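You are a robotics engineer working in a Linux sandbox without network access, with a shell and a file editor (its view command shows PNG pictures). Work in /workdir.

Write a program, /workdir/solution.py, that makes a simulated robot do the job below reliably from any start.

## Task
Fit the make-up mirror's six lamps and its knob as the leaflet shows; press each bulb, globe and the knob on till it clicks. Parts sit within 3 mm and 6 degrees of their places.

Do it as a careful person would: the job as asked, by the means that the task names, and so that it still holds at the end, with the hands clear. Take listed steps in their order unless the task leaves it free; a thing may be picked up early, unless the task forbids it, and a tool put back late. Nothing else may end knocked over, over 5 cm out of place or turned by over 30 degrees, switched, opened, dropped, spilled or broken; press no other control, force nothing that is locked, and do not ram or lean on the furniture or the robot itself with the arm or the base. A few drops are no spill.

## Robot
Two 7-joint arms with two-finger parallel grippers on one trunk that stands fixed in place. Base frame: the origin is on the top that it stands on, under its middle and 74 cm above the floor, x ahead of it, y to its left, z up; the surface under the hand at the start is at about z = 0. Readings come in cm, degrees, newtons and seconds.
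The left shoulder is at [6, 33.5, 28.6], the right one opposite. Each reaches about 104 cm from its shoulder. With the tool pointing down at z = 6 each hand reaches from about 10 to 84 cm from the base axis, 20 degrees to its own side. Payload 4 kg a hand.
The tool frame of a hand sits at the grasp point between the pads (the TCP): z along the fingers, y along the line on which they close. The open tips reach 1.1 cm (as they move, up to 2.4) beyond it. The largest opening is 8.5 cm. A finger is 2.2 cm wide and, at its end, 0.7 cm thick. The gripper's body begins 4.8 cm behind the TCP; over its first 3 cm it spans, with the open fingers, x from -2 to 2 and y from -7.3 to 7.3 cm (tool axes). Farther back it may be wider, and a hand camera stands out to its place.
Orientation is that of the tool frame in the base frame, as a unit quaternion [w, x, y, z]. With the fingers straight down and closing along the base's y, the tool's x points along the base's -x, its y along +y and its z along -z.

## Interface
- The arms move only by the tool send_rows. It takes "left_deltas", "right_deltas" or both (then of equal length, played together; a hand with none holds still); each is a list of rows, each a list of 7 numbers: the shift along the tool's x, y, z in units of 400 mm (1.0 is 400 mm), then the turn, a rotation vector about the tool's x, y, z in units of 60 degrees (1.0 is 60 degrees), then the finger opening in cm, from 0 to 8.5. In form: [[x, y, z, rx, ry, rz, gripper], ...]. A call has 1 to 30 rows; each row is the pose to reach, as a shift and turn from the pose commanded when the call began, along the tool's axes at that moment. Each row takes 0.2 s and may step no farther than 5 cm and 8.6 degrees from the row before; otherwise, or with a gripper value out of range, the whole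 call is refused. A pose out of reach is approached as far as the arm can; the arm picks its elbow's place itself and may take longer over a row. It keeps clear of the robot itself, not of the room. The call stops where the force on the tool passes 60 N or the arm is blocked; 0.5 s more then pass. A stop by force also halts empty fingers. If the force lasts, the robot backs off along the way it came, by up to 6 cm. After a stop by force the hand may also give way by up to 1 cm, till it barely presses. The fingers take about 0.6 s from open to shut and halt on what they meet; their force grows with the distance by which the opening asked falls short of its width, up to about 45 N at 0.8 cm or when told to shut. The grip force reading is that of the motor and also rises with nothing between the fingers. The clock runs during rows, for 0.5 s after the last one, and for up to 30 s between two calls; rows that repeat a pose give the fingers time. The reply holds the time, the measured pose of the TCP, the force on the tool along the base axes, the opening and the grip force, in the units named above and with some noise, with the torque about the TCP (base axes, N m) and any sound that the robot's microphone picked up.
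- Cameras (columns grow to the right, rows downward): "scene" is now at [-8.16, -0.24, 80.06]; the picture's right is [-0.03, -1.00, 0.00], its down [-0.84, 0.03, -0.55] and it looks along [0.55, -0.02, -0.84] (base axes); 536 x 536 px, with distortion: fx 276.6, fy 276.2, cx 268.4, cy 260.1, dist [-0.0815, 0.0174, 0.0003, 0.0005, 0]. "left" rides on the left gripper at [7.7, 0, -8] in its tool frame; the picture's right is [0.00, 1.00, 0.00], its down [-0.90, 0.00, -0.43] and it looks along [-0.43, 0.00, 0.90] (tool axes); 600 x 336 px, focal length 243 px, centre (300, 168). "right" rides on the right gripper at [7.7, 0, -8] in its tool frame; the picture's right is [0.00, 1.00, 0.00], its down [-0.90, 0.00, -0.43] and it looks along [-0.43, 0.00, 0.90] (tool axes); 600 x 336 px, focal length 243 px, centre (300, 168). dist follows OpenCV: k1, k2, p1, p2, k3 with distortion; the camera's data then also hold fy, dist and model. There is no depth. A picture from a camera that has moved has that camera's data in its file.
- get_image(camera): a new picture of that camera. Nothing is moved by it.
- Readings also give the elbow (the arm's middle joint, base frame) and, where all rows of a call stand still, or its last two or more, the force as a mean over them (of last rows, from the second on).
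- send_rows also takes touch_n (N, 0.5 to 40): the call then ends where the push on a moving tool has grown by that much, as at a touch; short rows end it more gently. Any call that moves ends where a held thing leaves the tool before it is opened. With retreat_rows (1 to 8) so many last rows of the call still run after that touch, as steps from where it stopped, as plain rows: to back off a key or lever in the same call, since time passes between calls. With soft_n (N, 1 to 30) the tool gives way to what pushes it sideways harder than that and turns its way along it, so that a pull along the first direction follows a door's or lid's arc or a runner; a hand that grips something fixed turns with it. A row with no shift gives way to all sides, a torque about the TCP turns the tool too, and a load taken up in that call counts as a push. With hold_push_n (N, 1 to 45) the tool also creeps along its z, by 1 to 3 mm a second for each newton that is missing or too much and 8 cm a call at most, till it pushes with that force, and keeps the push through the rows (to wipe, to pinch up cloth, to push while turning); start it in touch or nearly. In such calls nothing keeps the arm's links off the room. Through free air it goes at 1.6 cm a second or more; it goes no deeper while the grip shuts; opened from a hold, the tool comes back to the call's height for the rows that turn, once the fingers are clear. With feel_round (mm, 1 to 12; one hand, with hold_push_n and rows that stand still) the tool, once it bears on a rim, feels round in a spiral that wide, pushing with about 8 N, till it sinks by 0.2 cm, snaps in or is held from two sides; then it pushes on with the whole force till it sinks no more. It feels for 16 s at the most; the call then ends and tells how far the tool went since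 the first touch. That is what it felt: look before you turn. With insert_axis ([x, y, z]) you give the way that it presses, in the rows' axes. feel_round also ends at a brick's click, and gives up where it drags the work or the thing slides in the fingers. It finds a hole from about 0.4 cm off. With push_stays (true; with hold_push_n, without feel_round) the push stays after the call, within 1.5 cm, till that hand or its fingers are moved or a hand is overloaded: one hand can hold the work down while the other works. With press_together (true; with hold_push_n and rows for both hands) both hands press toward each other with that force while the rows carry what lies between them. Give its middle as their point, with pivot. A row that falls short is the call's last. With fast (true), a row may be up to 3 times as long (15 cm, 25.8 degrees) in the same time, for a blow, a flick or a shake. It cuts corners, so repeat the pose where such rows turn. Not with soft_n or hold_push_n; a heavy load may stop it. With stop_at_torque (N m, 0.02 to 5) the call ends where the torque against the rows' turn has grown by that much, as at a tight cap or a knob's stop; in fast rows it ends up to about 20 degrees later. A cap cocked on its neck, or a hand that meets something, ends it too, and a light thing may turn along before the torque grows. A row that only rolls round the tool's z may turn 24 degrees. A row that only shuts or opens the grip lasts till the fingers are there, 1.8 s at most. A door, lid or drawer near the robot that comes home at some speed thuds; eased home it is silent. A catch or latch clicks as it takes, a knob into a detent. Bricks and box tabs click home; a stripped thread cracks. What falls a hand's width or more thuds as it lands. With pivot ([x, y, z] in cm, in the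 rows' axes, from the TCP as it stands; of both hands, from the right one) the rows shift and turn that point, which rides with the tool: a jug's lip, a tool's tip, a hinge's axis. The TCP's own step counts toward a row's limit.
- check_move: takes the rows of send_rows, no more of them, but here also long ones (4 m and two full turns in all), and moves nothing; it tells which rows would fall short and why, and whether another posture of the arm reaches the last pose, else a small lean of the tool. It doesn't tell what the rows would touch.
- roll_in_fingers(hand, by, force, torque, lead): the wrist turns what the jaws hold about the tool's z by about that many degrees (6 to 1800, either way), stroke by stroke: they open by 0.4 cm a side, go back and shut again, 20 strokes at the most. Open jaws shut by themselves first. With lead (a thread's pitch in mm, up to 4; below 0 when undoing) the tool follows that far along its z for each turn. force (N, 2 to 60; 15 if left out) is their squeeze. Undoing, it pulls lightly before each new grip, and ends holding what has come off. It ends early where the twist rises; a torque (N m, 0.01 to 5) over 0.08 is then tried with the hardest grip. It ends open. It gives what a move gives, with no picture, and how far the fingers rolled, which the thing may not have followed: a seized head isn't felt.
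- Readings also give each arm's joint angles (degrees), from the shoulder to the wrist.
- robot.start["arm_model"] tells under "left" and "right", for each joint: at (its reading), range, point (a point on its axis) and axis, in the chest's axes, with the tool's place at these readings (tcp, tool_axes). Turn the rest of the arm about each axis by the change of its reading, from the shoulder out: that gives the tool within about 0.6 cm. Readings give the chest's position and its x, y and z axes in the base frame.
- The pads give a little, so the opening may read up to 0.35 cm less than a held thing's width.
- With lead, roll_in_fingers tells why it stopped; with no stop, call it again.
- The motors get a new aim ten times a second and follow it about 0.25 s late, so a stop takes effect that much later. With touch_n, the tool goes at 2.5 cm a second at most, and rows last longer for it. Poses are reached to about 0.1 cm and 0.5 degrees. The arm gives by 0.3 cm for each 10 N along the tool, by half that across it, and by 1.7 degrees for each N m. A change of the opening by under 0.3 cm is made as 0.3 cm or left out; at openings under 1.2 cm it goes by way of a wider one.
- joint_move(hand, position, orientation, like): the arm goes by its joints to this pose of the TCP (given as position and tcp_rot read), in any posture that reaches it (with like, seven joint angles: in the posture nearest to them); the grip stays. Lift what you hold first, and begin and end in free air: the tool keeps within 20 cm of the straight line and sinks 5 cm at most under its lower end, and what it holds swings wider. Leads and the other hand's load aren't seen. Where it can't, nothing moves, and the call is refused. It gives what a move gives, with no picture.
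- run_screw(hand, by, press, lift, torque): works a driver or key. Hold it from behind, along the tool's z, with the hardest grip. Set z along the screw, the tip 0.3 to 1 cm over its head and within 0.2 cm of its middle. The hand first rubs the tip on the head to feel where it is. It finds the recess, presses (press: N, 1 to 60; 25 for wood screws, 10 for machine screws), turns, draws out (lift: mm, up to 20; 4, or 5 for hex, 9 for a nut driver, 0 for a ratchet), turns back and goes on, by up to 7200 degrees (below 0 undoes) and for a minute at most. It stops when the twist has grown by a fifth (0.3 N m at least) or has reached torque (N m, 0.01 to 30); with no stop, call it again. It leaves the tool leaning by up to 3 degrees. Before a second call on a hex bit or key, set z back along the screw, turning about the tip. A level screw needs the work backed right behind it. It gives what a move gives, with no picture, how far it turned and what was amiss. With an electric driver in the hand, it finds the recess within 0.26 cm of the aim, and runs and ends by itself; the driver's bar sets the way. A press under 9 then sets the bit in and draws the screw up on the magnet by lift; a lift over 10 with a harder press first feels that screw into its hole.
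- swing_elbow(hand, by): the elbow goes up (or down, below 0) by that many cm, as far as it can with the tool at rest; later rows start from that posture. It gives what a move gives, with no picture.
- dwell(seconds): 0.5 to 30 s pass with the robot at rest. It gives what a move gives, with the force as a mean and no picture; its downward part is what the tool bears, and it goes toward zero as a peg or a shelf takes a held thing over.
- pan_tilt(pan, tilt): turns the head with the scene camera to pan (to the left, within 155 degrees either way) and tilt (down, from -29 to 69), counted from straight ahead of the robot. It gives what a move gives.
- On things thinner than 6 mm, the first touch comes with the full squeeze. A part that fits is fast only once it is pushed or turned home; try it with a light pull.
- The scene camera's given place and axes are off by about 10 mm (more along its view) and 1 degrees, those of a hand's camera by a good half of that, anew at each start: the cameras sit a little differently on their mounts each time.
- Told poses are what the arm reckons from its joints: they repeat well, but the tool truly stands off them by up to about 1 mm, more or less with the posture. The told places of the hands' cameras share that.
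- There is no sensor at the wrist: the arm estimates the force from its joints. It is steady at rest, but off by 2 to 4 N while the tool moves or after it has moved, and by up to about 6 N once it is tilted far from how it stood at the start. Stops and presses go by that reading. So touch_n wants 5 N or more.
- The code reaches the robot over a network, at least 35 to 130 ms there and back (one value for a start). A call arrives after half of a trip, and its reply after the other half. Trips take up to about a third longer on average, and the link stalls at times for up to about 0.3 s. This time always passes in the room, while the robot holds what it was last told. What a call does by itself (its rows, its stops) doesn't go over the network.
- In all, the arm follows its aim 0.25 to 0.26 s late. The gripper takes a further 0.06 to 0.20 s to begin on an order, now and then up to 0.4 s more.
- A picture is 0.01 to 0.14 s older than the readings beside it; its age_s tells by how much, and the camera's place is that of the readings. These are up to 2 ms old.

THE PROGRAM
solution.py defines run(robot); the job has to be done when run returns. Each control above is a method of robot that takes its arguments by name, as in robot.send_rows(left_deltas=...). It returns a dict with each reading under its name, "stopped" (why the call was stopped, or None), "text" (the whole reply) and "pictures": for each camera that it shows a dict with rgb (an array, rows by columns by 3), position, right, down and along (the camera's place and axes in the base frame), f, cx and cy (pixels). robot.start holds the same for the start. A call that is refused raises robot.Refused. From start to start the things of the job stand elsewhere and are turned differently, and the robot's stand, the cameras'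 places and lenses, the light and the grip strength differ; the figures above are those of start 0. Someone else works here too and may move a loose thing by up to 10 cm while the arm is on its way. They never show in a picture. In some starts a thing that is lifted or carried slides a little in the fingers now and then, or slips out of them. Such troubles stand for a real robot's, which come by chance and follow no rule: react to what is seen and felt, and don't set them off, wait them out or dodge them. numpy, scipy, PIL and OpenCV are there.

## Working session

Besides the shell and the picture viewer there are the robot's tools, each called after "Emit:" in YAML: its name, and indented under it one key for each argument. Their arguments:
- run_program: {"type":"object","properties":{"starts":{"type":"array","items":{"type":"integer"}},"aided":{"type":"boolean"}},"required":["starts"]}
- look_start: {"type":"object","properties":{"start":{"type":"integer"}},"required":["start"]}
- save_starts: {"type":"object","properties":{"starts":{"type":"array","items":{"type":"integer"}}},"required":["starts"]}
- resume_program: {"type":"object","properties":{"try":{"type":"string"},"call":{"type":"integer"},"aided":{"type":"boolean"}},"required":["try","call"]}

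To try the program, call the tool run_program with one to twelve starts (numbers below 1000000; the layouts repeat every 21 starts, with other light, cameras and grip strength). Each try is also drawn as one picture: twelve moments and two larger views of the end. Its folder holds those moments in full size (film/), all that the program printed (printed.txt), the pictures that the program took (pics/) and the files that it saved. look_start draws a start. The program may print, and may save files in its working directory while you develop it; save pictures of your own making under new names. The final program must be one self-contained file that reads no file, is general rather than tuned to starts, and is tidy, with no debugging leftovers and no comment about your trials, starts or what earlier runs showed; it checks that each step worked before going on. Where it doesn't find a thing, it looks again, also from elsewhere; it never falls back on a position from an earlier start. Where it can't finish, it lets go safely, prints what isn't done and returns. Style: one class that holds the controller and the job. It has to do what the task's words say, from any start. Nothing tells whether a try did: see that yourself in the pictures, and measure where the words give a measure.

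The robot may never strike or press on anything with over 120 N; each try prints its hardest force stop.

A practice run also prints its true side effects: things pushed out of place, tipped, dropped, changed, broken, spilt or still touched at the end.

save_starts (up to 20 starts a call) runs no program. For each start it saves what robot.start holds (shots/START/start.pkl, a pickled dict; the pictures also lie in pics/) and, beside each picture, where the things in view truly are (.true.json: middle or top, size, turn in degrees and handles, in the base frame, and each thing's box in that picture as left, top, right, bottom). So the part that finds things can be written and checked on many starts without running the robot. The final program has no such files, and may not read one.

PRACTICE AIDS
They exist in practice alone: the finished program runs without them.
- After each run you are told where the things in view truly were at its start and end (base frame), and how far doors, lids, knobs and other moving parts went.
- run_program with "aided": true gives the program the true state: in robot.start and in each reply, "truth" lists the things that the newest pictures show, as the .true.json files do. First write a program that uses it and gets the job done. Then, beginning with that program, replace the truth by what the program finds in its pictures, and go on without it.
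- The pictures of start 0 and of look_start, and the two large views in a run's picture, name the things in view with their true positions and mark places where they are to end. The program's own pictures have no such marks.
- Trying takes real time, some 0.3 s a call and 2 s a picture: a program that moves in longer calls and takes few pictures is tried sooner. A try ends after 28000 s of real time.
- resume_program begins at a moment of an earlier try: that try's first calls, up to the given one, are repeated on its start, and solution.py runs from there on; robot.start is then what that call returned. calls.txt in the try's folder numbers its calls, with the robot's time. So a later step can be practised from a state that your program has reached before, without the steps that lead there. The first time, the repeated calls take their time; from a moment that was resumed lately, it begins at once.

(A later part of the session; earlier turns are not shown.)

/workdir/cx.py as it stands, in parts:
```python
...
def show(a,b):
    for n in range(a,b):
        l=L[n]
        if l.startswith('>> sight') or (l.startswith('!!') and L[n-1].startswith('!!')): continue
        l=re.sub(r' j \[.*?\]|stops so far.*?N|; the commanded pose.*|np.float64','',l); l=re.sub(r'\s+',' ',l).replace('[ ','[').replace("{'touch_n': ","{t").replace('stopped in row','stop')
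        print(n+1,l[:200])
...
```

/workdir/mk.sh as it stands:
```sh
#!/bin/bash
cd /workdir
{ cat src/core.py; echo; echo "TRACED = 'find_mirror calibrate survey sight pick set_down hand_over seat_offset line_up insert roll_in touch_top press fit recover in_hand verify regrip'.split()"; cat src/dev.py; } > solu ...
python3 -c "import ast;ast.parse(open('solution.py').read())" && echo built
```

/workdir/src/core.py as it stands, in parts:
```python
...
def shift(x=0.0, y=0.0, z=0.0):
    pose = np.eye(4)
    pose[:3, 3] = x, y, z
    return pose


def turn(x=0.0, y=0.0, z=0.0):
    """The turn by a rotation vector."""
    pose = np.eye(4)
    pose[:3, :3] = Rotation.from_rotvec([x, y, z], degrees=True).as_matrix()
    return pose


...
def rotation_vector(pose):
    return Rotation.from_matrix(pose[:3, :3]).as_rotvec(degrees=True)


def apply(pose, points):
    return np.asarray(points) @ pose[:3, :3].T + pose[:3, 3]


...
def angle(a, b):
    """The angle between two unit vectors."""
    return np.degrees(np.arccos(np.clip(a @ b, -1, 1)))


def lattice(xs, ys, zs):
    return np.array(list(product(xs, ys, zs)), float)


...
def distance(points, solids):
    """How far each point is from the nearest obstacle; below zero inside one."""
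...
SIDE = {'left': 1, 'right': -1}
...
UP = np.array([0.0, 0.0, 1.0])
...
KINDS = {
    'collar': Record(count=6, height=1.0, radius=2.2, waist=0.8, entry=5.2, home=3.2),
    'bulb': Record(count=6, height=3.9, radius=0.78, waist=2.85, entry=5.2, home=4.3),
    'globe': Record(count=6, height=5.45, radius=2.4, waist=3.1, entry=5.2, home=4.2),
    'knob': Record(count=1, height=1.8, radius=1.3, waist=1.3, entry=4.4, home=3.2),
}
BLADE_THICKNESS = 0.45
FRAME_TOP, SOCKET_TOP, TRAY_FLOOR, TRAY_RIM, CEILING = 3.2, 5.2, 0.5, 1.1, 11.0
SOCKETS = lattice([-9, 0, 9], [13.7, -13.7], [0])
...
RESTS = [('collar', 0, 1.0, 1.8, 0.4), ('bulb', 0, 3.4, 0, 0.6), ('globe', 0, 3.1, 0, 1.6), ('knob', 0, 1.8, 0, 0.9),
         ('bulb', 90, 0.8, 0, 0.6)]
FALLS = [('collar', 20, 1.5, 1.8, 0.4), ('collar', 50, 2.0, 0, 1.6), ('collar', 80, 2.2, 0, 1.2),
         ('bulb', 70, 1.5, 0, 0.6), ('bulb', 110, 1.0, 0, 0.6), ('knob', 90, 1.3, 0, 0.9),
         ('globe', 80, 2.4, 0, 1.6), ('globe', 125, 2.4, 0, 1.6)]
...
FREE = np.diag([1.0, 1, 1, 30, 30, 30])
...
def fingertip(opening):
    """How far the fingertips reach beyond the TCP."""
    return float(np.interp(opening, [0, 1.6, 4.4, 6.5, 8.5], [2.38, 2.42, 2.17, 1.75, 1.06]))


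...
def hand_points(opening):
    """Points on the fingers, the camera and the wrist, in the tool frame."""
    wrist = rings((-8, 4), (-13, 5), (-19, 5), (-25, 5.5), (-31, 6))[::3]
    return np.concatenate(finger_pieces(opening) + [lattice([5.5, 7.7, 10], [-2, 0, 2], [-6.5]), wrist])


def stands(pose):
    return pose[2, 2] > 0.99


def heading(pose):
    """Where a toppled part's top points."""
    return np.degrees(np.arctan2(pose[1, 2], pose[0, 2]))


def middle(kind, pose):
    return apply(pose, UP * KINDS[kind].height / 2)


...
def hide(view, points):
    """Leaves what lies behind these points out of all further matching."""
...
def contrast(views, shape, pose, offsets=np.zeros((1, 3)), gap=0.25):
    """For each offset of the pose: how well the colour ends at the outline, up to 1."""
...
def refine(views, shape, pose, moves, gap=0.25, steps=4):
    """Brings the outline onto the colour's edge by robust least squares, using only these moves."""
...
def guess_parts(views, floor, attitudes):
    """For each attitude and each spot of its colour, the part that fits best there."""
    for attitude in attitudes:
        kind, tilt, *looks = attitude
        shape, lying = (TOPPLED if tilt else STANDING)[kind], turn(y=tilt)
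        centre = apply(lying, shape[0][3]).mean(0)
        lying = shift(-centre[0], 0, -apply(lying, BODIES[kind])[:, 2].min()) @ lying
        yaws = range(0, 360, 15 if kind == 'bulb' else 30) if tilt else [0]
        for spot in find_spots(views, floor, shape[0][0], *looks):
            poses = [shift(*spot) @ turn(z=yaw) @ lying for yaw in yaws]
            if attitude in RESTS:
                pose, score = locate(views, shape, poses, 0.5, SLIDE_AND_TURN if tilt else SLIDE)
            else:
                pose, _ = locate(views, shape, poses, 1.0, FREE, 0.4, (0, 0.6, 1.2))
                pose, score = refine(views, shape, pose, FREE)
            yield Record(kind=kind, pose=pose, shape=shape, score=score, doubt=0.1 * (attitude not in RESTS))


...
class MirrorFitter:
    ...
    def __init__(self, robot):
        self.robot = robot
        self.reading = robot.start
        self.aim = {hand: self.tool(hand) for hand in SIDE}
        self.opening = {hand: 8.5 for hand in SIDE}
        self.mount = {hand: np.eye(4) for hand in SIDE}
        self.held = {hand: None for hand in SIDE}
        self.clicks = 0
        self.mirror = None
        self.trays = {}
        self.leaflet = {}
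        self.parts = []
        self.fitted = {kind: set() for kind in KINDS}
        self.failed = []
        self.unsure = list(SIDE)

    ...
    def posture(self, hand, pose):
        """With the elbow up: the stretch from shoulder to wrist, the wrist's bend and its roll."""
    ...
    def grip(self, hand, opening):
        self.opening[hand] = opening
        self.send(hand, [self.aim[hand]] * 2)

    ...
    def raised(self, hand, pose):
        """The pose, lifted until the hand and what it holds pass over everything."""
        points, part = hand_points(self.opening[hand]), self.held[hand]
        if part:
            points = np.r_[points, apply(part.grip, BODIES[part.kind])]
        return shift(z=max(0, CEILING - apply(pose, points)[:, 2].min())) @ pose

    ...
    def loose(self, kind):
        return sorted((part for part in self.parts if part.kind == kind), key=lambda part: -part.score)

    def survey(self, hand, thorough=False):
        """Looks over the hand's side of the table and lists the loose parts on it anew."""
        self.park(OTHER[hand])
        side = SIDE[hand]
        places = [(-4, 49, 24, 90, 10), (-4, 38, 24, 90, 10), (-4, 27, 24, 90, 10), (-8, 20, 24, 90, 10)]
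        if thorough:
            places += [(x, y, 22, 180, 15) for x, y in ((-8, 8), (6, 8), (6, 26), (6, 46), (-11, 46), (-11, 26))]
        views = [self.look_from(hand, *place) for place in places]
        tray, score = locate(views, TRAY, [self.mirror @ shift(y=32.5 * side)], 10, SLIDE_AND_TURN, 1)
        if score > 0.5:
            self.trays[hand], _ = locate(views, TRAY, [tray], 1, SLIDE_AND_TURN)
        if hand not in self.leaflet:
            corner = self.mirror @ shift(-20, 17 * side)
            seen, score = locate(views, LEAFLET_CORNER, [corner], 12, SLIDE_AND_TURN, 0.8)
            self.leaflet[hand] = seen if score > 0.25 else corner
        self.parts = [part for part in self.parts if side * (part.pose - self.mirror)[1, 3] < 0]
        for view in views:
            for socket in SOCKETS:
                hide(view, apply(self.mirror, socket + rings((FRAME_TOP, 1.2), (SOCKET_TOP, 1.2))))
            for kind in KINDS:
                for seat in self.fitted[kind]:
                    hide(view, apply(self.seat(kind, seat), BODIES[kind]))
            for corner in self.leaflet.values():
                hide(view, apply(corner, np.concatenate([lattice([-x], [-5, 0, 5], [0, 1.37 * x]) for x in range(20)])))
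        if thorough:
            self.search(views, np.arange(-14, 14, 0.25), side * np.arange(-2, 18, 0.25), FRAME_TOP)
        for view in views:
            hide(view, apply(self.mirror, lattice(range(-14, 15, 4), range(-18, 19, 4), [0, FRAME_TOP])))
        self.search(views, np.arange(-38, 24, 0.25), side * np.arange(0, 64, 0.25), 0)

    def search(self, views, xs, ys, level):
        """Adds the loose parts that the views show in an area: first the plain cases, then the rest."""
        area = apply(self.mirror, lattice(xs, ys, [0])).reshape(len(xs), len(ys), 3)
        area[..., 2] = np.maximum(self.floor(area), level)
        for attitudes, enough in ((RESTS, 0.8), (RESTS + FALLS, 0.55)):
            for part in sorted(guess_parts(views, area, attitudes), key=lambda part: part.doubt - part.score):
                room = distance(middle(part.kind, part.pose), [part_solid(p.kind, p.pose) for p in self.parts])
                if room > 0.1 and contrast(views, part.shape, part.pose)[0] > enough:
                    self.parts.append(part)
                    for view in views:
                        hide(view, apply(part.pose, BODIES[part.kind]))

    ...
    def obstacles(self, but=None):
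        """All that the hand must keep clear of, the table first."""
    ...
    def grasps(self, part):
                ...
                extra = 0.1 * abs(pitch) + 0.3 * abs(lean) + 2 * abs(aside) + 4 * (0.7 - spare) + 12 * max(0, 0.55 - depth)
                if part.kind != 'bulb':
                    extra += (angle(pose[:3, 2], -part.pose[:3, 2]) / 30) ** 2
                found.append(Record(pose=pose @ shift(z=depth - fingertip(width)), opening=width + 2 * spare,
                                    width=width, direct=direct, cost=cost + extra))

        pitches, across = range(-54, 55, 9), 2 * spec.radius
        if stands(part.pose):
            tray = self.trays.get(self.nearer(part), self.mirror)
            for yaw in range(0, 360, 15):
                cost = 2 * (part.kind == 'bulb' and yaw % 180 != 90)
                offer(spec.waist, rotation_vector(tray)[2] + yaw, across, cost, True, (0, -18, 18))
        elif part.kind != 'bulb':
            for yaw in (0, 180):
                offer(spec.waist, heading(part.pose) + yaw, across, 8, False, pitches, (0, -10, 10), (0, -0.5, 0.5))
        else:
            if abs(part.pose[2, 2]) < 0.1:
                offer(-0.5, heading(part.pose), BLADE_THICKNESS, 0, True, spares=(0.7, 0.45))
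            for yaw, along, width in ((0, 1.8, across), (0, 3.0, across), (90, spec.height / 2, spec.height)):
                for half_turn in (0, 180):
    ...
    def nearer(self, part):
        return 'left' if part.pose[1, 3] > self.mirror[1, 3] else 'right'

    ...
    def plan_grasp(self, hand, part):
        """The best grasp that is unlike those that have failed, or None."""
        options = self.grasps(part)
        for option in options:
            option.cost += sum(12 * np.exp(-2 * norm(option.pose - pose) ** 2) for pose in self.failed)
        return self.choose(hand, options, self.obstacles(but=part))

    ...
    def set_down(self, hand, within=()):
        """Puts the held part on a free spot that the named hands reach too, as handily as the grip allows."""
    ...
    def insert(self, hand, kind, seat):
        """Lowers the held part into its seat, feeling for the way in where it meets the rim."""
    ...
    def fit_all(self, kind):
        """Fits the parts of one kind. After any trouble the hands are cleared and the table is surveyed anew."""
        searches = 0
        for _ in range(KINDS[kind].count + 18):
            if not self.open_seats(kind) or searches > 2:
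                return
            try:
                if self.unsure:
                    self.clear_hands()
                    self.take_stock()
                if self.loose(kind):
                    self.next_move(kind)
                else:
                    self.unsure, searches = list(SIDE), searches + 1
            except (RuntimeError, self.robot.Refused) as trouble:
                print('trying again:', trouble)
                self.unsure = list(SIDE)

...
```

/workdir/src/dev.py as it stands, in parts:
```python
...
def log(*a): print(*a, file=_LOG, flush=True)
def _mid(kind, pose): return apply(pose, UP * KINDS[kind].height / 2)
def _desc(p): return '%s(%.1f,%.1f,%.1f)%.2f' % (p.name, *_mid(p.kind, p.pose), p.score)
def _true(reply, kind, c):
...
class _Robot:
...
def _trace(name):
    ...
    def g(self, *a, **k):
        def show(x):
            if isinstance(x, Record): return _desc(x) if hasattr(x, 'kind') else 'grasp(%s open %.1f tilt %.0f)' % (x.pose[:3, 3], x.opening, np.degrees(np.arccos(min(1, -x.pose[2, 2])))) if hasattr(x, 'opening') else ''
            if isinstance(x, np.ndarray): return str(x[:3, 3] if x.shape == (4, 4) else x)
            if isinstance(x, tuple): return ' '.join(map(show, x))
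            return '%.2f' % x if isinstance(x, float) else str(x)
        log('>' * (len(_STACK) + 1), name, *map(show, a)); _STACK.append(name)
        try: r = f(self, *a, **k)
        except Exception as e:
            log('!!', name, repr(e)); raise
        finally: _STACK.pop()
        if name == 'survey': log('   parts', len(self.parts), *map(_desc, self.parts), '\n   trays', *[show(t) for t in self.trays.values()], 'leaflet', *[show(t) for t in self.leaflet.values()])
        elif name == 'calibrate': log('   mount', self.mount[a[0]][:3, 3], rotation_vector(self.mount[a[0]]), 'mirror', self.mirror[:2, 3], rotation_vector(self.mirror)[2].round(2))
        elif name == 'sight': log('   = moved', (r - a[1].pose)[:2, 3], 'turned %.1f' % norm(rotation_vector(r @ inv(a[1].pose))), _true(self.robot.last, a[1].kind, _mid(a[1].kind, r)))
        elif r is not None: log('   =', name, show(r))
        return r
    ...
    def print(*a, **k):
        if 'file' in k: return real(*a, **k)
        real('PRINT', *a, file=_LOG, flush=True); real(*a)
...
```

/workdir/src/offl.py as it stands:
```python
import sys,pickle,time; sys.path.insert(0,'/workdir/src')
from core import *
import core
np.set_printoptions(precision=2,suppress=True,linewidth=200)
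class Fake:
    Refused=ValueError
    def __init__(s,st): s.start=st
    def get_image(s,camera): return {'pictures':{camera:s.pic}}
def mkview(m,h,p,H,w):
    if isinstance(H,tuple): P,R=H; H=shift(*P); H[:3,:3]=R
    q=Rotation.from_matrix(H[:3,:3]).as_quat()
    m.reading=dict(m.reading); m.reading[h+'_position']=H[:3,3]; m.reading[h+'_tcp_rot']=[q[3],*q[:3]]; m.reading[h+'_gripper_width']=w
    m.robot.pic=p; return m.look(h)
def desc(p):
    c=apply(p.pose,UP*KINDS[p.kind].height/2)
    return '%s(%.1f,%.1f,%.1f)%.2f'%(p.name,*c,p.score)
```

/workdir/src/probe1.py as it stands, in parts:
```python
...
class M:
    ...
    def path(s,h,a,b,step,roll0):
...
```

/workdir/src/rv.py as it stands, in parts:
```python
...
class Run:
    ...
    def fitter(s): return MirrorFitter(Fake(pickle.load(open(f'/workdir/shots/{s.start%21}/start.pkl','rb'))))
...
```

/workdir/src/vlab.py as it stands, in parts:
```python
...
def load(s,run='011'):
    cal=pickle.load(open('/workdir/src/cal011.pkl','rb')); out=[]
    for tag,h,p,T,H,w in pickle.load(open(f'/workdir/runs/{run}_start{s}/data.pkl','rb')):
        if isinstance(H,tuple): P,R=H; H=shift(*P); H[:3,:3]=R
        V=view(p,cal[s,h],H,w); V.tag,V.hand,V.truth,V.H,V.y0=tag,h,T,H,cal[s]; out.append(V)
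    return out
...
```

```bash
cd /workdir && python3 - <<'E'
s=open('src/core.py').read()
def sub(a,b):
    global s
    assert s.count(a)==1,(a,s.count(a)); s=s.replace(a,b)
sub("""                pose, score = refine(views, shape, pose, FREE)
""","""                pose, score = refine(views, shape, pose, FREE)
                pose = shift(*pose[:3, 3]) @ turn(z=heading(pose)) @ turn(y=angle(pose[:3, 2], UP))
""")
sub("""                    self.parts.append(part)
                    for view in views:""","""                    if part.kind == 'bulb' and stands(part.pose):
                        # It stands in a holder, whose slot runs along the tray.
                        tray = self.trays.get(self.nearer(part), self.mirror)
                        part.pose = shift(*part.pose[:3, 3] + 0.1 * UP) @ turn(*rotation_vector(tray))
                    self.parts.append(part)
                    for view in views:""")
sub("""            tray = self.trays.get(self.nearer(part), self.mirror)
            for yaw in range(0, 360, 15):""","""            for yaw in range(0, 360, 15):""")
sub("rotation_vector(tray)[2] + yaw","rotation_vector(part.pose)[2] + yaw")
open('src/core.py','w').write(s)
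s=open('src/offl.py').read()
s=s[:s.index('def desc')]+'''def desc(p):
    return '%s%s(%.1f,%.1f,%.1f)%.2f'%(p.kind,'' if stands(p.pose) else '/%.0f'%angle(p.pose[:3,2],UP),*middle(p.kind,p.pose),p.score)
'''
open('src/offl.py','w').write(s)
s=open('src/dev.py').read()
s=s.replace("'%s(%.1f,%.1f,%.1f)%.2f' % (p.name, *_mid(p.kind, p.pose), p.score)","'%s%s(%.1f,%.1f,%.1f)%.2f' % (p.kind, '' if stands(p.pose) else '/%.0f' % angle(p.pose[:3, 2], UP), *_mid(p.kind, p.pose), p.score)")
s=s.replace("elif name == 'sight': log(","elif name == 'sight' and r is None: log('   = NOT SEEN')\n        elif name == 'follow_slide':\n            if norm(g0 - self.held[a[0]].grip) > 1e-6: log('   = SLID', (self.held[a[0]].grip - g0)[:3, 3])\n        elif name == 'sight': log(")
s=s.replace("        try: r = f(self, *a, **k)","        if name == 'follow_slide': g0 = self.held[a[0]].grip.copy()\n        try: r = f(self, *a, **k)")
s=s.replace("'grasp(%s open %.1f tilt %.0f)' % (x.pose[:3, 3], x.opening, np.degrees(np.arccos(min(1, -x.pose[2, 2]))))","'grasp(%s open %.1f tilt %.0f cost %.1f)' % (x.pose[:3, 3], x.opening, np.degrees(np.arccos(min(1, -x.pose[2, 2]))), x.cost)")
open('src/dev.py','w').write(s)
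s=open('mk.sh').read()
import re
s=re.sub(r"TRACED = '.*?'","TRACED = 'find_mirror calibrate survey sight pick reach_down roll_bulb set_down hand_over seat_offset follow_slide line_up insert touch_top press fit clear_hands make_room'",s)
open('mk.sh','w').write(s)
E
cat > /tmp/t7.py <<'E'
# offline survey against the truth
import sys; sys.path.insert(0,'/workdir/src')
from rv import *
def truths(r,ks):
    T={}
    for k in ks:
        for t in r.D[k]['truth'] or []:
            if any(x in t['name'] for x in KINDS): T[(t['name'],tuple(t['centre']))]=t
    return list(T.values())
def compare(m,T,side=None):
    used=set(); out=[]
    for p in m.parts:
        c=middle(p.kind,p.pose)
        if side and side*(c[1]-m.mirror[1,3])<0: continue
        L=[i for i,t in enumerate(T) if p.kind in t['name'] and norm(t['centre']-c)<1.5]
        if not L: out.append('FALSE '+desc(p)); continue
        i=min(L,key=lambda i:norm(T[i]['centre']-c)); used.add(i); t=T[i]; tilt=angle(p.pose[:3,2],UP); tt=t.get('tilt',0)
        if p.kind=='collar': tt=min(tt,180-tt); tilt=min(tilt,180-tilt)
        if norm(t['centre']-c)>.45 or abs(tilt-tt)>6 or p.score<.65: out.append('OFF %s %s t%d'%(desc(p),t['centre']-c,tt))
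    out+=['MISSED %s %s t%s'%(t['name'],t['centre'],t.get('tilt')) for i,t in enumerate(T) if i not in used and (not side or side*(t['centre'][1]-m.mirror[1,3])>0)]
    return out
if __name__=='__main__':
  for name in sys.argv[1:]:
    r=Run(name); m=r.fitter(); m.park=lambda h:None; allk=[]
    for hand in ('right','left'):
        ks=[k for k,e in r.D.items() if e['hand']==hand and e['stack']==['survey']][:4]; allk+=ks
        it=iter(ks); m.look_from=lambda h,*a:r.view(next(it),m); m.mirror=r.D[ks[0]]['mirror']
        t=time.time(); m.survey(hand); t=time.time()-t
    print(name,len(m.parts),'%.0fs'%t,'min',{k:round(min([p.score for p in m.loose(k)]+[9]),2) for k in KINDS},*compare(m,truths(r,allk)),flush=True)
    pickle.dump((m.mirror,m.trays,m.leaflet,m.parts),open('/tmp/sv_%s.pkl'%name,'wb'))
E
(python3 /tmp/t7.py 015_start{0,1,3,4,5,6} > /tmp/a.txt 2>&1 &  python3 /tmp/t7.py 015_start{7,8,9,10,11,12} > /tmp/b.txt 2>&1; wait); cat /tmp/a.txt /tmp/b.txt | sed 's/np.float64//g'
```

```text
015_start0 20 6s min {'collar': (0.71), 'bulb': (0.77), 'globe': (0.64), 'knob': (0.95)} FALSE globe(57.1,33.4,3.2)0.98 FALSE knob(58.0,25.5,1.4)0.95 FALSE bulb/90(63.2,22.1,0.8)0.84 FALSE globe/79(22.0,9.2,4.8)0.64
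015_start1 21 6s min {'collar': (0.85), 'bulb': (0.74), 'globe': (0.65), 'knob': (0.91)} FALSE globe(53.6,34.3,3.2)0.94 FALSE knob(35.7,26.8,1.4)0.91 FALSE bulb/90(23.6,32.5,0.8)0.75 FALSE globe/126(20.0,-0.7,1.7)0.71 FALSE globe/76(22.1,13.3,4.8)0.65
015_start3 20 6s min {'collar': (0.82), 'bulb': (0.73), 'globe': (0.61), 'knob': (0.99)} FALSE knob(57.5,35.3,1.4)0.99 FALSE globe(47.9,40.8,2.7)0.92 FALSE bulb/90(42.9,17.1,1.3)0.92 FALSE globe/103(22.3,7.1,4.1)0.61
015_start4 20 6s min {'collar': (0.72), 'bulb': (0.8), 'globe': (0.61), 'knob': (0.78)} FALSE globe(58.6,32.6,3.2)0.87 FALSE bulb/90(48.5,29.8,1.3)0.83 FALSE knob(52.2,50.9,0.9)0.78 FALSE globe/149(24.7,8.3,2.5)0.61
015_start5 19 7s min {'collar': (0.75), 'bulb': (0.86), 'globe': (0.86), 'knob': (0.77)} FALSE knob(49.8,44.3,0.9)0.95 FALSE bulb/90(52.1,26.5,1.3)0.89 FALSE globe(57.5,46.1,2.7)0.87 FALSE knob(22.5,31.4,0.9)0.77 MISSED plug-in bulb [22.3, 32.6, 0.8] t91
015_start6 21 6s min {'collar': (0.85), 'bulb': (0.78), 'globe': (0.63), 'knob': (0.9)} FALSE knob(56.0,24.9,1.4)0.90 FALSE globe(39.5,41.1,2.7)0.90 FALSE bulb/90(59.3,31.9,1.3)0.78 FALSE globe/64(21.2,6.0,3.3)0.65 FALSE globe/145(23.8,-1.4,2.7)0.63
015_start7 21 6s min {'collar': (0.8), 'bulb': (0.55), 'globe': (0.64), 'knob': (0.98)} OFF bulb/90(29.3,-45.3,0.8)0.62 [-0.06  0.11 -0.  ] t91 FALSE bulb(12.3,-12.9,2.0)0.55 FALSE knob(55.2,27.9,1.4)0.98 FALSE globe(36.2,26.2,3.2)0.97 FALSE globe/88(21.1,7.6,4.7)0.64
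015_start8 22 5s min {'collar': (0.85), 'bulb': (0.55), 'globe': (0.6), 'knob': (0.97)} FALSE bulb/96(12.6,-9.9,1.3)0.57 FALSE globe(59.1,31.6,3.2)0.98 FALSE knob(43.9,27.9,1.4)0.97 FALSE bulb/90(59.9,20.1,1.3)0.81 FALSE globe/89(20.9,8.9,4.5)0.60 FALSE bulb/50(19.2,-2.0,1.3)0.55
015_start9 21 6s min {'collar': (0.84), 'bulb': (0.79), 'globe': (0.61), 'knob': (0.9)} FALSE globe(43.9,32.9,3.2)0.97 FALSE knob(57.9,25.5,1.4)0.90 FALSE bulb/90(60.7,20.8,1.3)0.86 FALSE globe/119(21.6,6.6,4.8)0.69 FALSE globe/148(23.5,-1.1,2.6)0.61
015_start10 21 5s min {'collar': (0.83), 'bulb': (0.81), 'globe': (0.6), 'knob': (1.0)} FALSE knob(59.3,41.0,0.9)1.00 FALSE globe(57.1,32.7,3.2)0.99 FALSE bulb/90(49.2,17.2,1.3)0.81 FALSE globe/77(22.9,10.3,4.7)0.66 FALSE globe/115(20.6,-2.5,1.4)0.60
015_start11 20 4s min {'collar': (0.83), 'bulb': (0.83), 'globe': (0.59), 'knob': (0.92)} FALSE globe(55.0,45.1,3.2)0.95 FALSE knob(38.7,51.1,0.9)0.92 FALSE bulb/90(60.2,28.9,1.3)0.83 FALSE globe/111(22.8,15.9,4.5)0.59
015_start12 20 7s min {'collar': (0.77), 'bulb': (0.76), 'globe': (0.64), 'knob': (0.87)} FALSE globe(54.6,31.8,3.2)0.98 FALSE knob(51.4,26.2,1.4)0.87 FALSE bulb/90(57.1,21.0,1.3)0.84 FALSE globe/80(22.9,9.0,4.4)0.64
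```

```bash
cd /workdir && python3 - <<'E'
s=open('src/core.py').read()
def sub(a,b):
    global s
    assert s.count(a)==1,(a,s.count(a)); s=s.replace(a,b)
sub("""            yield Record(kind=kind, pose=pose, shape=shape, score=score, doubt=0.1 * (attitude not in RESTS))
""","""            doubt = 0.1 * (attitude in FALLS) + 0.15 * (kind == 'knob')
            yield Record(kind=kind, pose=pose, shape=shape, score=score - doubt)
""")
sub("""        for attitudes, enough in ((RESTS, 0.8), (RESTS + FALLS, 0.55)):
            for part in sorted(guess_parts(views, area, attitudes), key=lambda part: part.doubt - part.score):""",
"""        for attitudes, enough in ((RESTS, 0.8), (RESTS + FALLS, 0.5)):
            for part in sorted(guess_parts(views, area, attitudes), key=lambda part: -part.score):""")
sub("if room > 0.1 and contrast(views, part.shape, part.pose)[0] > enough:","if room > 0.1 and min(part.score, contrast(views, part.shape, part.pose)[0]) > enough:")
sub("""            for corner in self.leaflet.values():
                hide(view, apply(corner, np.concatenate([lattice([-x], [-5, 0, 5], [0, 1.37 * x]) for x in range(20)])))
""","""            hide(view, apply(self.leaflet[hand], wedge))
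""")
sub("""        for view in views:
            for socket in SOCKETS:
                hide""","""        wedge = np.concatenate([lattice([-x], side * np.arange(-30, 6, 5), [0, 1.37 * x]) for x in range(24)])
        for view in views:
            for socket in SOCKETS:
                hide""")
open('src/core.py','w').write(s)
s=open('/tmp/t7.py').read()
s=s.replace("if not L: out.append('FALSE '+desc(p)); continue","if not L:\n            if p.score<.75 or len(m.parts)!=19: out.append('FALSE '+desc(p))\n            continue")
open('/tmp/t7.py','w').write(s)
E
cat > /tmp/t8.py <<'E'
import sys; sys.path.insert(0,'/tmp')
from t7 import *
for s in sys.argv[1:]:
    r=Run('017_start'+s); m=r.fitter(); m.park=lambda h:None
    for hand in ('left','right'):
        ks=[k for k,e in r.D.items() if e['hand']==hand and not e['stack']]
        V=[r.view(k,m) for k in ks]; V+=[None]*3; it=iter(V); m.mirror=r.D[ks[0]]['mirror']
        m.look_from=lambda h,*a:next(it) or Record(**{**vars(V[0]),'free':V[0].free*0})
        m.parts=[]; t=time.time(); m.survey(hand,True); t=time.time()-t
        print(s,hand,len(m.parts),'%.0fs'%t,'ok:',*[desc(p) for p in m.parts if not stands(p.pose)]); print('    ',*compare(m,truths(r,ks),SIDE[hand]),sep='\n     ',flush=True)
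        pickle.dump((m.mirror,m.trays,m.leaflet,m.parts),open('/tmp/sv_drop%s%s.pkl'%(s,hand),'wb'))
E
(python3 /tmp/t7.py 015_start{0,1,3,4,5,6,7,8,9,10,11,12} > /tmp/a.txt 2>&1 &  python3 /tmp/t8.py 2 6 8 11 > /tmp/b.txt 2>&1; wait); cat /tmp/a.txt /tmp/b.txt | sed 's/np.float64//g' | grep -v '^ *$'
```

```text
015_start0 19 5s min {'collar': (0.71), 'bulb': (0.77), 'globe': (0.88), 'knob': (0.8)}
015_start1 19 6s min {'collar': (0.85), 'bulb': (0.74), 'globe': (0.9), 'knob': (0.76)}
015_start3 19 5s min {'collar': (0.82), 'bulb': (0.73), 'globe': (0.91), 'knob': (0.84)}
015_start4 19 6s min {'collar': (0.72), 'bulb': (0.8), 'globe': (0.85), 'knob': (0.63)} FALSE knob(52.2,50.9,0.9)0.63
015_start5 19 7s min {'collar': (0.75), 'bulb': (0.76), 'globe': (0.86), 'knob': (0.8)}
015_start6 19 5s min {'collar': (0.85), 'bulb': (0.78), 'globe': (0.9), 'knob': (0.75)}
015_start7 19 5s min {'collar': (0.8), 'bulb': (0.62), 'globe': (0.82), 'knob': (0.83)} OFF bulb/90(29.3,-45.3,0.8)0.62 [-0.06  0.11 -0.  ] t91
015_start8 19 4s min {'collar': (0.85), 'bulb': (0.81), 'globe': (0.91), 'knob': (0.82)}
015_start9 19 5s min {'collar': (0.84), 'bulb': (0.79), 'globe': (0.89), 'knob': (0.75)}
015_start10 19 4s min {'collar': (0.83), 'bulb': (0.81), 'globe': (0.86), 'knob': (0.85)}
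015_start11 19 4s min {'collar': (0.83), 'bulb': (0.83), 'globe': (0.89), 'knob': (0.77)}
015_start12 19 7s min {'collar': (0.77), 'bulb': (0.76), 'globe': (0.93), 'knob': (0.72)} FALSE knob(51.4,26.2,1.4)0.72
2 left 9 28s ok: bulb/90(55.1,20.5,1.3)0.86 collar/23(54.2,14.6,1.0)0.85 globe/68(56.1,30.6,2.9)0.83 bulb/90(42.2,18.3,1.3)0.73 collar/19(43.5,14.1,1.1)0.70 collar/68(47.3,13.0,2.1)0.63 bulb/90(59.4,30.9,1.3)0.57
     FALSE knob(58.8,27.2,1.4)0.83
     FALSE globe/68(56.1,30.6,2.9)0.83
     OFF collar/68(47.3,13.0,2.1)0.63 [ 0.05 -0.01  0.12] t66
     FALSE bulb/90(59.4,30.9,1.3)0.57
     MISSED opal globe [43.9, 5.2, 5.5] t73
2 right 8 22s ok: bulb/90(50.0,-25.1,0.8)0.84 globe/89(48.8,-30.3,3.0)0.84 collar/18(54.8,-26.7,1.0)0.78 bulb/90(42.4,-29.2,1.3)0.77 globe/137(40.4,-32.8,3.1)0.77 globe/151(45.2,-34.7,4.7)0.68 collar/17(37.8,-26.1,1.0)0.62
     OFF bulb(44.5,-24.9,2.0)0.92 [-0.07 -0.13 -0.05] t8
     OFF globe/151(45.2,-34.7,4.7)0.68 [ 0.04 -0.25 -0.53] t0
     OFF collar/17(37.8,-26.1,1.0)0.62 [ 0.03 -0.09  0.07] t16
     MISSED lamp collar [44.2, -35.3, 1.0] t0
6 left 10 34s ok: bulb/90(43.1,7.9,4.0)0.77 bulb/90(63.7,20.1,0.8)0.79 bulb/90(59.2,31.9,1.3)0.77 globe/84(47.2,14.4,2.8)0.73 globe/76(54.5,14.6,3.2)0.71 collar/21(41.4,14.0,1.1)0.58 bulb/90(36.9,11.9,0.8)0.54
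     FALSE knob(58.1,3.2,4.1)0.70
     FALSE globe(42.4,28.1,3.2)0.84
     FALSE bulb/90(59.2,31.9,1.3)0.77
     OFF collar/21(41.4,14.0,1.1)0.58 [-0.08  0.33 -0.05] t17
     FALSE bulb/90(36.9,11.9,0.8)0.54
     MISSED lamp collar [36.5, 14.2, 1.1] t16
6 right 8 24s ok: globe/98(49.4,-37.7,3.1)0.87 globe/137(58.2,-39.9,3.2)0.83 bulb/90(59.0,-26.0,0.8)0.77 bulb/73(33.5,-31.4,1.7)0.69
     OFF collar(51.0,-22.0,3.7)0.54 [-0.13  0.08  0.6 ] t18
     OFF globe/98(49.4,-37.7,3.1)0.87 [-0.03  0.07 -0.21] t90
     MISSED plug-in bulb [45.3, -25.6, 0.8] t91
8 left 10 23s ok: bulb/90(40.6,20.4,1.3)0.86 bulb/90(44.2,13.5,0.8)0.85 bulb/90(59.9,20.1,1.3)0.84 globe/114(33.5,27.3,3.1)0.83 globe/72(41.2,54.7,2.6)0.77
     FALSE knob(53.7,5.2,4.1)0.78
     FALSE globe(58.7,28.4,3.2)0.95
     FALSE bulb/90(59.9,20.1,1.3)0.84
     OFF collar(37.8,22.4,1.0)0.68 [ 0.12 -0.01  0.6 ] t17
     OFF collar(35.0,23.5,1.0)0.62 [-0.01 -0.04  0.  ] t0
8 right 8 21s ok: bulb/90(50.3,-25.2,0.8)0.81 bulb/90(43.3,-24.4,0.8)0.81 globe/136(54.6,-31.7,3.1)0.89 globe/90(33.6,-37.7,3.0)0.80 collar/57(37.6,-25.6,1.9)0.72
     FALSE bulb/90(43.3,-24.4,0.8)0.81
     OFF collar(48.8,-29.4,1.0)0.53 [-0.08  0.03  0.4 ] t11
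     MISSED plug-in bulb [44.2, -26.0, 0.8] t91
     MISSED plug-in bulb [48.3, -29.8, 2.0] t123
11 left 9 21s ok: bulb/90(60.2,29.0,1.3)0.86 bulb/90(27.7,32.7,0.8)0.81 globe/67(56.2,41.9,2.9)0.87 bulb/90(46.0,29.3,1.3)0.82 globe/96(43.5,24.5,2.9)0.78 collar/29(54.3,24.7,1.0)0.69
     FALSE bulb/90(60.2,29.0,1.3)0.86
     OFF collar(48.1,28.0,1.0)0.83 [ 0.05 -0.03  0.3 ] t9
     FALSE globe/67(56.2,41.9,2.9)0.87
     FALSE bulb/90(46.0,29.3,1.3)0.82
     FALSE knob(41.8,56.3,0.9)0.74
     OFF collar/29(54.3,24.7,1.0)0.69 [-0.06  0.07  0.24] t19
     MISSED lamp collar [53.5, 22.6, 3.3] t50
     MISSED plug-in bulb [45.6, 31.1, 1.3] t91
11 right 9 18s ok: bulb/90(49.5,-10.3,4.0)0.85 bulb/90(36.5,-13.5,4.0)0.80 bulb/90(38.7,-5.5,4.0)0.72 globe/112(39.5,-29.1,3.0)0.71 globe/113(40.5,-34.0,2.9)0.70
     OFF globe(55.1,-16.3,2.7)0.70 [ 0.06 -0.27  0.17] t51
```

```bash
cd /workdir && python3 - <<'E'
s=open('src/core.py').read()
def sub(a,b):
    global s
    assert s.count(a)==1,(a,s.count(a)); s=s.replace(a,b)
sub("TRAY_RIM, CEILING = 3.2, 5.2, 0.5, 1.1, 11.0","TRAY_RIM = 3.2, 5.2, 0.5, 1.1")
sub("max(0, CEILING - apply","max(0, self.tallest + 1.4 - apply")
sub("        self.failed = []\n","        self.tallest = TRAY_FLOOR + KINDS['globe'].height\n        self.failed = []\n")
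sub("        searches = 0\n        for _ in range(KINDS[kind].count + 18):","        spec, searches = KINDS[kind], 0\n        self.tallest = max(self.tallest, spec.home + spec.height)\n        for _ in range(spec.count + 18):")
open('src/core.py','w').write(s)
E
cat > /tmp/t9.py <<'E'
# grasp plans on surveyed layouts
import sys; sys.path.insert(0,'/workdir/src')
from rv import *
m=Run('015_start0').fitter()
for name in sys.argv[1:]:
    m.mirror,m.trays,m.leaflet,parts=pickle.load(open('/tmp/sv_%s.pkl'%name,'rb')); print(name)
    for p in parts:
        h=m.nearer(p)
        if h=='right' and stands(p.pose): continue
        m.parts=[q for q in parts if list(KINDS).index(q.kind)>=list(KINDS).index(p.kind)]
        t=time.time(); g=m.plan_grasp(h,p); t=time.time()-t
        if not g: print('   ',desc(p),'NONE'); continue
        if g.direct and g.cost<6: continue
        room=distance(apply(g.pose,hand_points(g.opening)),m.obstacles(but=p)).min(); out=''
        if not g.direct:
            p.grip=inv(g.pose)@p.pose; p.width=g.width; m.held[h]=p; m.parts=[q for q in m.parts if q is not p]; m.aim[h]=g.pose
            m.travel=lambda *a:None; R=[]; m.lower_and_leave=lambda h,pose:R.append(pose); t2=time.time(); m.set_down(h); q=R[0]@p.grip; m.held[h]=None
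            out='-> %s tilt %.0f head %.0f bl %.1f tool %.0f %.1fs'%(middle(p.kind,q).round(1),angle(q[:3,2],UP),heading(q),q[2,1],angle(R[0][:3,2],-UP),time.time()-t2)
        loc=apply(inv(g.pose),UP*0+apply(p.pose,UP*KINDS[p.kind].height/2))
        print('   ',desc(p),'D' if g.direct else 'R','w%.1f cost %.0f room %.2f dep %.2f tilt %.0f'%(g.width,g.cost,room,fingertip(g.width)-loc[2],angle(g.pose[:3,2],-UP)),np.round(m.posture(h,g.pose)).astype(int),'%.1fs'%t,out,flush=True)
E
(python3 /tmp/t9.py 015_start{0,1,3,4,5,6,7,8,9,10,11,12} > /tmp/a.txt 2>&1 &  python3 /tmp/t9.py drop{2,8}{left,right} > /tmp/b.txt 2>&1; wait); cat /tmp/a.txt /tmp/b.txt; python3 src/rv.py 017_start2 46 47 51 52
```

```text
015_start0
    bulb/90(63.2,22.1,0.8)0.84 R w3.9 cost 14 room 0.48 dep 0.58 tilt 0 [ 59  52 -16] 0.3s -> [52.  27.   1.3] tilt 90 head 150 bl 0.0 tool 0 0.6s
    bulb/90(29.1,27.1,0.8)0.77 R w1.6 cost 13 room 0.56 dep 0.25 tilt 9 [31 22 -3] 0.2s -> [59.1 44.   0.9] tilt 87 head -120 bl 0.0 tool 6 0.6s
015_start1
    bulb/90(34.3,22.5,1.3)0.86 R w1.6 cost 17 room 0.40 dep -0.07 tilt 18 [40 41 19] 0.2s -> [43.  26.   1.3] tilt 90 head -120 bl 0.0 tool 18 0.6s
    bulb/90(23.6,32.5,0.8)0.75 R w3.9 cost 18 room 0.70 dep 0.40 tilt 27 [32 37  1] 0.1s -> [43.  26.   1.3] tilt 90 head -180 bl 0.1 tool 24 0.6s
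    bulb/90(52.9,17.1,1.3)0.74 D w0.5 cost 12 room 0.09 dep 0.15 tilt 0 [ 52  43 -12] 0.2s 
015_start3
    bulb/90(42.9,17.1,1.3)0.92 D w0.5 cost 17 room 0.09 dep 0.15 tilt 0 [ 39  26 158] 0.2s 
    bulb/90(59.1,19.1,1.3)0.80 R w1.6 cost 11 room 0.42 dep 0.58 tilt 0 [ 55  46 140] 0.2s -> [56.  25.   1.3] tilt 90 head 180 bl 0.0 tool 0 0.6s
    bulb/90(20.9,21.7,0.8)0.73 NONE
015_start4
    bulb/90(40.8,27.8,1.3)0.86 D w0.5 cost 12 room 0.09 dep 0.15 tilt 0 [38 25 28] 0.2s 
    bulb/90(48.5,29.8,1.3)0.83 D w0.5 cost 11 room 0.09 dep 0.15 tilt 0 [ 42  30 107] 0.2s 
    bulb/90(26.7,34.0,0.8)0.80 R w1.6 cost 15 room 0.47 dep 0.49 tilt 18 [29 27 -8] 0.2s -> [41.  36.   1.3] tilt 90 head -90 bl -0.0 tool 18 0.5s
015_start5
    bulb/90(52.1,26.5,1.3)0.89 R w3.9 cost 13 room 0.66 dep 0.58 tilt 0 [ 47  36 130] 0.3s -> [54.8 30.1  1.3] tilt 90 head -180 bl 0.0 tool 0 0.6s
    bulb/90(48.2,24.4,1.3)0.86 R w1.6 cost 10 room 0.64 dep 0.58 tilt 0 [ 43  31 140] 0.2s -> [45.8 31.   1.3] tilt 90 head 180 bl 0.0 tool 0 0.6s
    bulb/90(22.2,32.4,0.8)0.76 R w1.6 cost 18 room 0.67 dep 0.27 tilt 36 [30 37 -1] 0.1s -> [44.8 31.   1.3] tilt 90 head 180 bl 0.0 tool 36 0.6s
015_start6
    collar(54.6,34.5,1.0)0.95 D w4.4 cost 8 room 0.09 dep 0.28 tilt 0 [ 49  38 106] 0.1s 
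    bulb/90(59.3,31.9,1.3)0.78 R w1.6 cost 10 room 0.89 dep 0.58 tilt 0 [54 44 -8] 0.2s -> [48.9 26.   1.3] tilt 90 head 180 bl 0.0 tool 0 0.6s
015_start7
    bulb/90(29.3,-45.3,0.8)0.62 R w1.6 cost 14 room 0.68 dep 0.40 tilt 18 [ 33  31 -18] 0.2s -> [ 40.1 -38.    1.3] tilt 90 head -180 bl -0.0 tool 18 0.6s
    bulb/90(47.5,19.9,1.3)0.85 R w1.6 cost 9 room 1.01 dep 0.58 tilt 0 [ 44  32 133] 0.3s -> [48.  25.   1.3] tilt 90 head -150 bl 0.0 tool 0 0.6s
    bulb/90(60.3,30.8,1.3)0.80 D w0.5 cost 12 room 0.09 dep 0.15 tilt 0 [ 56  48 -64] 0.3s 
015_start8
    collar(35.1,24.0,1.0)0.91 D w4.4 cost 6 room 0.34 dep 0.28 tilt 0 [31 15 -3] 0.1s 
    bulb/90(40.7,20.4,1.3)0.91 R w1.6 cost 10 room 1.11 dep 0.58 tilt 0 [ 37  24 -25] 0.2s -> [50.9 26.1  1.3] tilt 90 head -150 bl 0.0 tool 0 0.5s
    bulb/90(59.9,20.1,1.3)0.81 D w0.5 cost 11 room 0.09 dep 0.15 tilt 0 [ 55  46 115] 0.3s 
015_start9
    bulb/90(60.7,20.8,1.3)0.86 D w0.5 cost 11 room 0.09 dep 0.15 tilt 0 [57 50 70] 0.3s 
    bulb/90(26.5,24.1,0.8)0.79 R w3.9 cost 16 room 0.70 dep 0.45 tilt 18 [32 31 -3] 0.2s -> [40.  25.   1.3] tilt 90 head -180 bl -0.0 tool 18 0.6s
015_start10
    bulb/90(30.5,23.5,0.8)0.87 R w1.6 cost 30 room 0.05 dep 0.21 tilt 46 [ 41  57 -18] 0.2s -> [39.1 25.9  1.3] tilt 87 head -114 bl -0.1 tool 42 0.6s
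    bulb/90(33.9,34.4,1.3)0.84 R w1.6 cost 23 room 0.17 dep 0.14 tilt 12 [ 35  31 124] 0.2s -> [39.1 25.9  1.4] tilt 87 head 61 bl -0.1 tool 6 0.5s
    bulb/90(49.2,17.2,1.3)0.81 R w1.6 cost 21 room 0.16 dep 0.15 tilt 0 [ 47  36 -28] 0.2s -> [48.1 24.9  1.3] tilt 90 head -180 bl 0.0 tool 0 0.6s
015_start11
    bulb/90(27.8,32.8,0.8)0.83 R w1.6 cost 16 room 0.56 dep 0.40 tilt 18 [ 28  25 -13] 0.2s -> [40.1 36.1  1.3] tilt 90 head 180 bl 0.0 tool 18 0.6s
    bulb/90(60.2,28.9,1.3)0.83 D w0.5 cost 11 room 0.09 dep 0.15 tilt 0 [ 54  45 109] 0.3s 
015_start12
    collar(34.7,25.3,1.0)0.77 D w4.4 cost 7 room 0.44 dep -0.03 tilt 18 [40 43  0] 0.1s 
    bulb/90(55.1,17.0,1.3)0.76 R w1.6 cost 21 room 0.10 dep 0.15 tilt 0 [ 53  44 -19] 0.2s -> [56.  43.   0.8] tilt 90 head -120 bl -0.0 tool 0 0.6s
drop2left
    collar/23(54.2,14.6,1.0)0.85 R w4.4 cost 11 room 0.52 dep 0.61 tilt 9 [50 36 79] 0.4s -> [48.  28.   1.3] tilt 2 head -120 bl -0.0 tool 30 0.5s
    globe/68(56.1,30.6,2.9)0.83 R w4.8 cost 13 room 0.51 dep 0.72 tilt 27 [51 49 53] 0.3s -> [52.  26.   3.2] tilt 1 head 90 bl -0.0 tool 42 0.5s
    bulb/90(42.2,18.3,1.3)0.73 R w1.6 cost 20 room 0.36 dep 0.97 tilt 36 [ 35  38 -19] 0.2s -> [48.  28.   1.3] tilt 90 head 150 bl -0.0 tool 36 0.5s
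    collar/19(43.5,14.1,1.1)0.70 NONE
    collar/68(47.3,13.0,2.1)0.63 R w4.4 cost 29 room 0.50 dep 0.98 tilt 21 [55 64 51] 0.4s -> [53.1 44.   2.2] tilt 146 head 91 bl -0.1 tool 60 0.5s
    bulb/90(59.4,30.9,1.3)0.57 NONE
drop2right
    bulb/90(50.0,-25.1,0.8)0.84 NONE
    globe/89(48.8,-30.3,3.0)0.84 R w4.8 cost 17 room 0.81 dep 0.99 tilt 0 [ 43  32 -34] 0.3s -> [ 53.  -38.    2.9] tilt 83 head -60 bl -0.0 tool 6 0.5s
    collar/18(54.8,-26.7,1.0)0.78 R w4.4 cost 24 room 0.39 dep -0.12 tilt 13 [ 54  54 -92] 0.4s -> [ 55.  -37.    1.4] tilt 10 head 158 bl -0.2 tool 24 0.6s
    bulb/90(42.4,-29.2,1.3)0.77 NONE
    globe/137(40.4,-32.8,3.1)0.77 NONE
    globe/151(45.2,-34.7,4.7)0.68 NONE
    collar/17(37.8,-26.1,1.0)0.62 R w4.4 cost 10 room 0.52 dep 0.28 tilt 9 [ 35  24 -47] 0.3s -> [ 53.  -38.    1.1] tilt 2 head 120 bl 0.0 tool 6 0.5s
drop8left
    bulb/90(40.6,20.4,1.3)0.86 R w1.6 cost 11 room 1.14 dep 0.58 tilt 0 [ 37  24 -25] 0.2s -> [42.9 26.1  1.3] tilt 90 head -150 bl -0.0 tool 0 0.5s
    bulb/90(44.2,13.5,0.8)0.85 R w3.9 cost 13 room 0.46 dep 0.58 tilt 0 [43 30 72] 0.2s -> [47.9 25.1  1.3] tilt 90 head 180 bl -0.0 tool 0 0.5s
    bulb/90(59.9,20.1,1.3)0.84 D w0.5 cost 11 room 0.09 dep 0.15 tilt 0 [ 55  46 115] 0.2s 
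    globe/114(33.5,27.3,3.1)0.83 R w4.8 cost 18 room 1.26 dep 0.86 tilt 45 [50 75 -6] 0.3s -> [47.9 28.1  3.4] tilt 9 head -120 bl -0.0 tool 60 0.5s
    globe/72(41.2,54.7,2.6)0.77 R w4.8 cost 14 room 2.37 dep 0.88 tilt 0 [41 29 37] 0.3s -> [46.9 27.1  2.8] tilt 78 head 60 bl -0.0 tool 6 0.5s
    collar(37.8,22.4,1.0)0.68 NONE
    collar(35.0,23.5,1.0)0.62 NONE
drop8right
    bulb/90(50.3,-25.2,0.8)0.81 NONE
    bulb/90(43.3,-24.4,0.8)0.81 R w1.6 cost 27 room 0.05 dep -0.06 tilt 12 [37 22 32] 0.2s -> [ 49.  -37.9   1.4] tilt 87 head -119 bl -0.1 tool 6 0.5s
    globe/136(54.6,-31.7,3.1)0.89 R w4.8 cost 25 room 0.66 dep 1.12 tilt 27 [62 80 17] 0.3s -> [ 56.  -36.9   2.8] tilt 79 head 90 bl -0.0 tool 30 0.6s
    globe/90(33.6,-37.7,3.0)0.80 R w4.8 cost 15 room 1.00 dep 0.78 tilt 36 [46 63 -8] 0.3s -> [ 57.  -55.9   2.7] tilt 0 head 60 bl 0.0 tool 54 0.6s
    collar/57(37.6,-25.6,1.9)0.72 R w4.4 cost 13 room 0.53 dep 0.77 tilt 18 [  31   23 -143] 0.4s -> [ 52.  -38.9   1.7] tilt 3 head -150 bl 0.0 tool 42 0.6s
```

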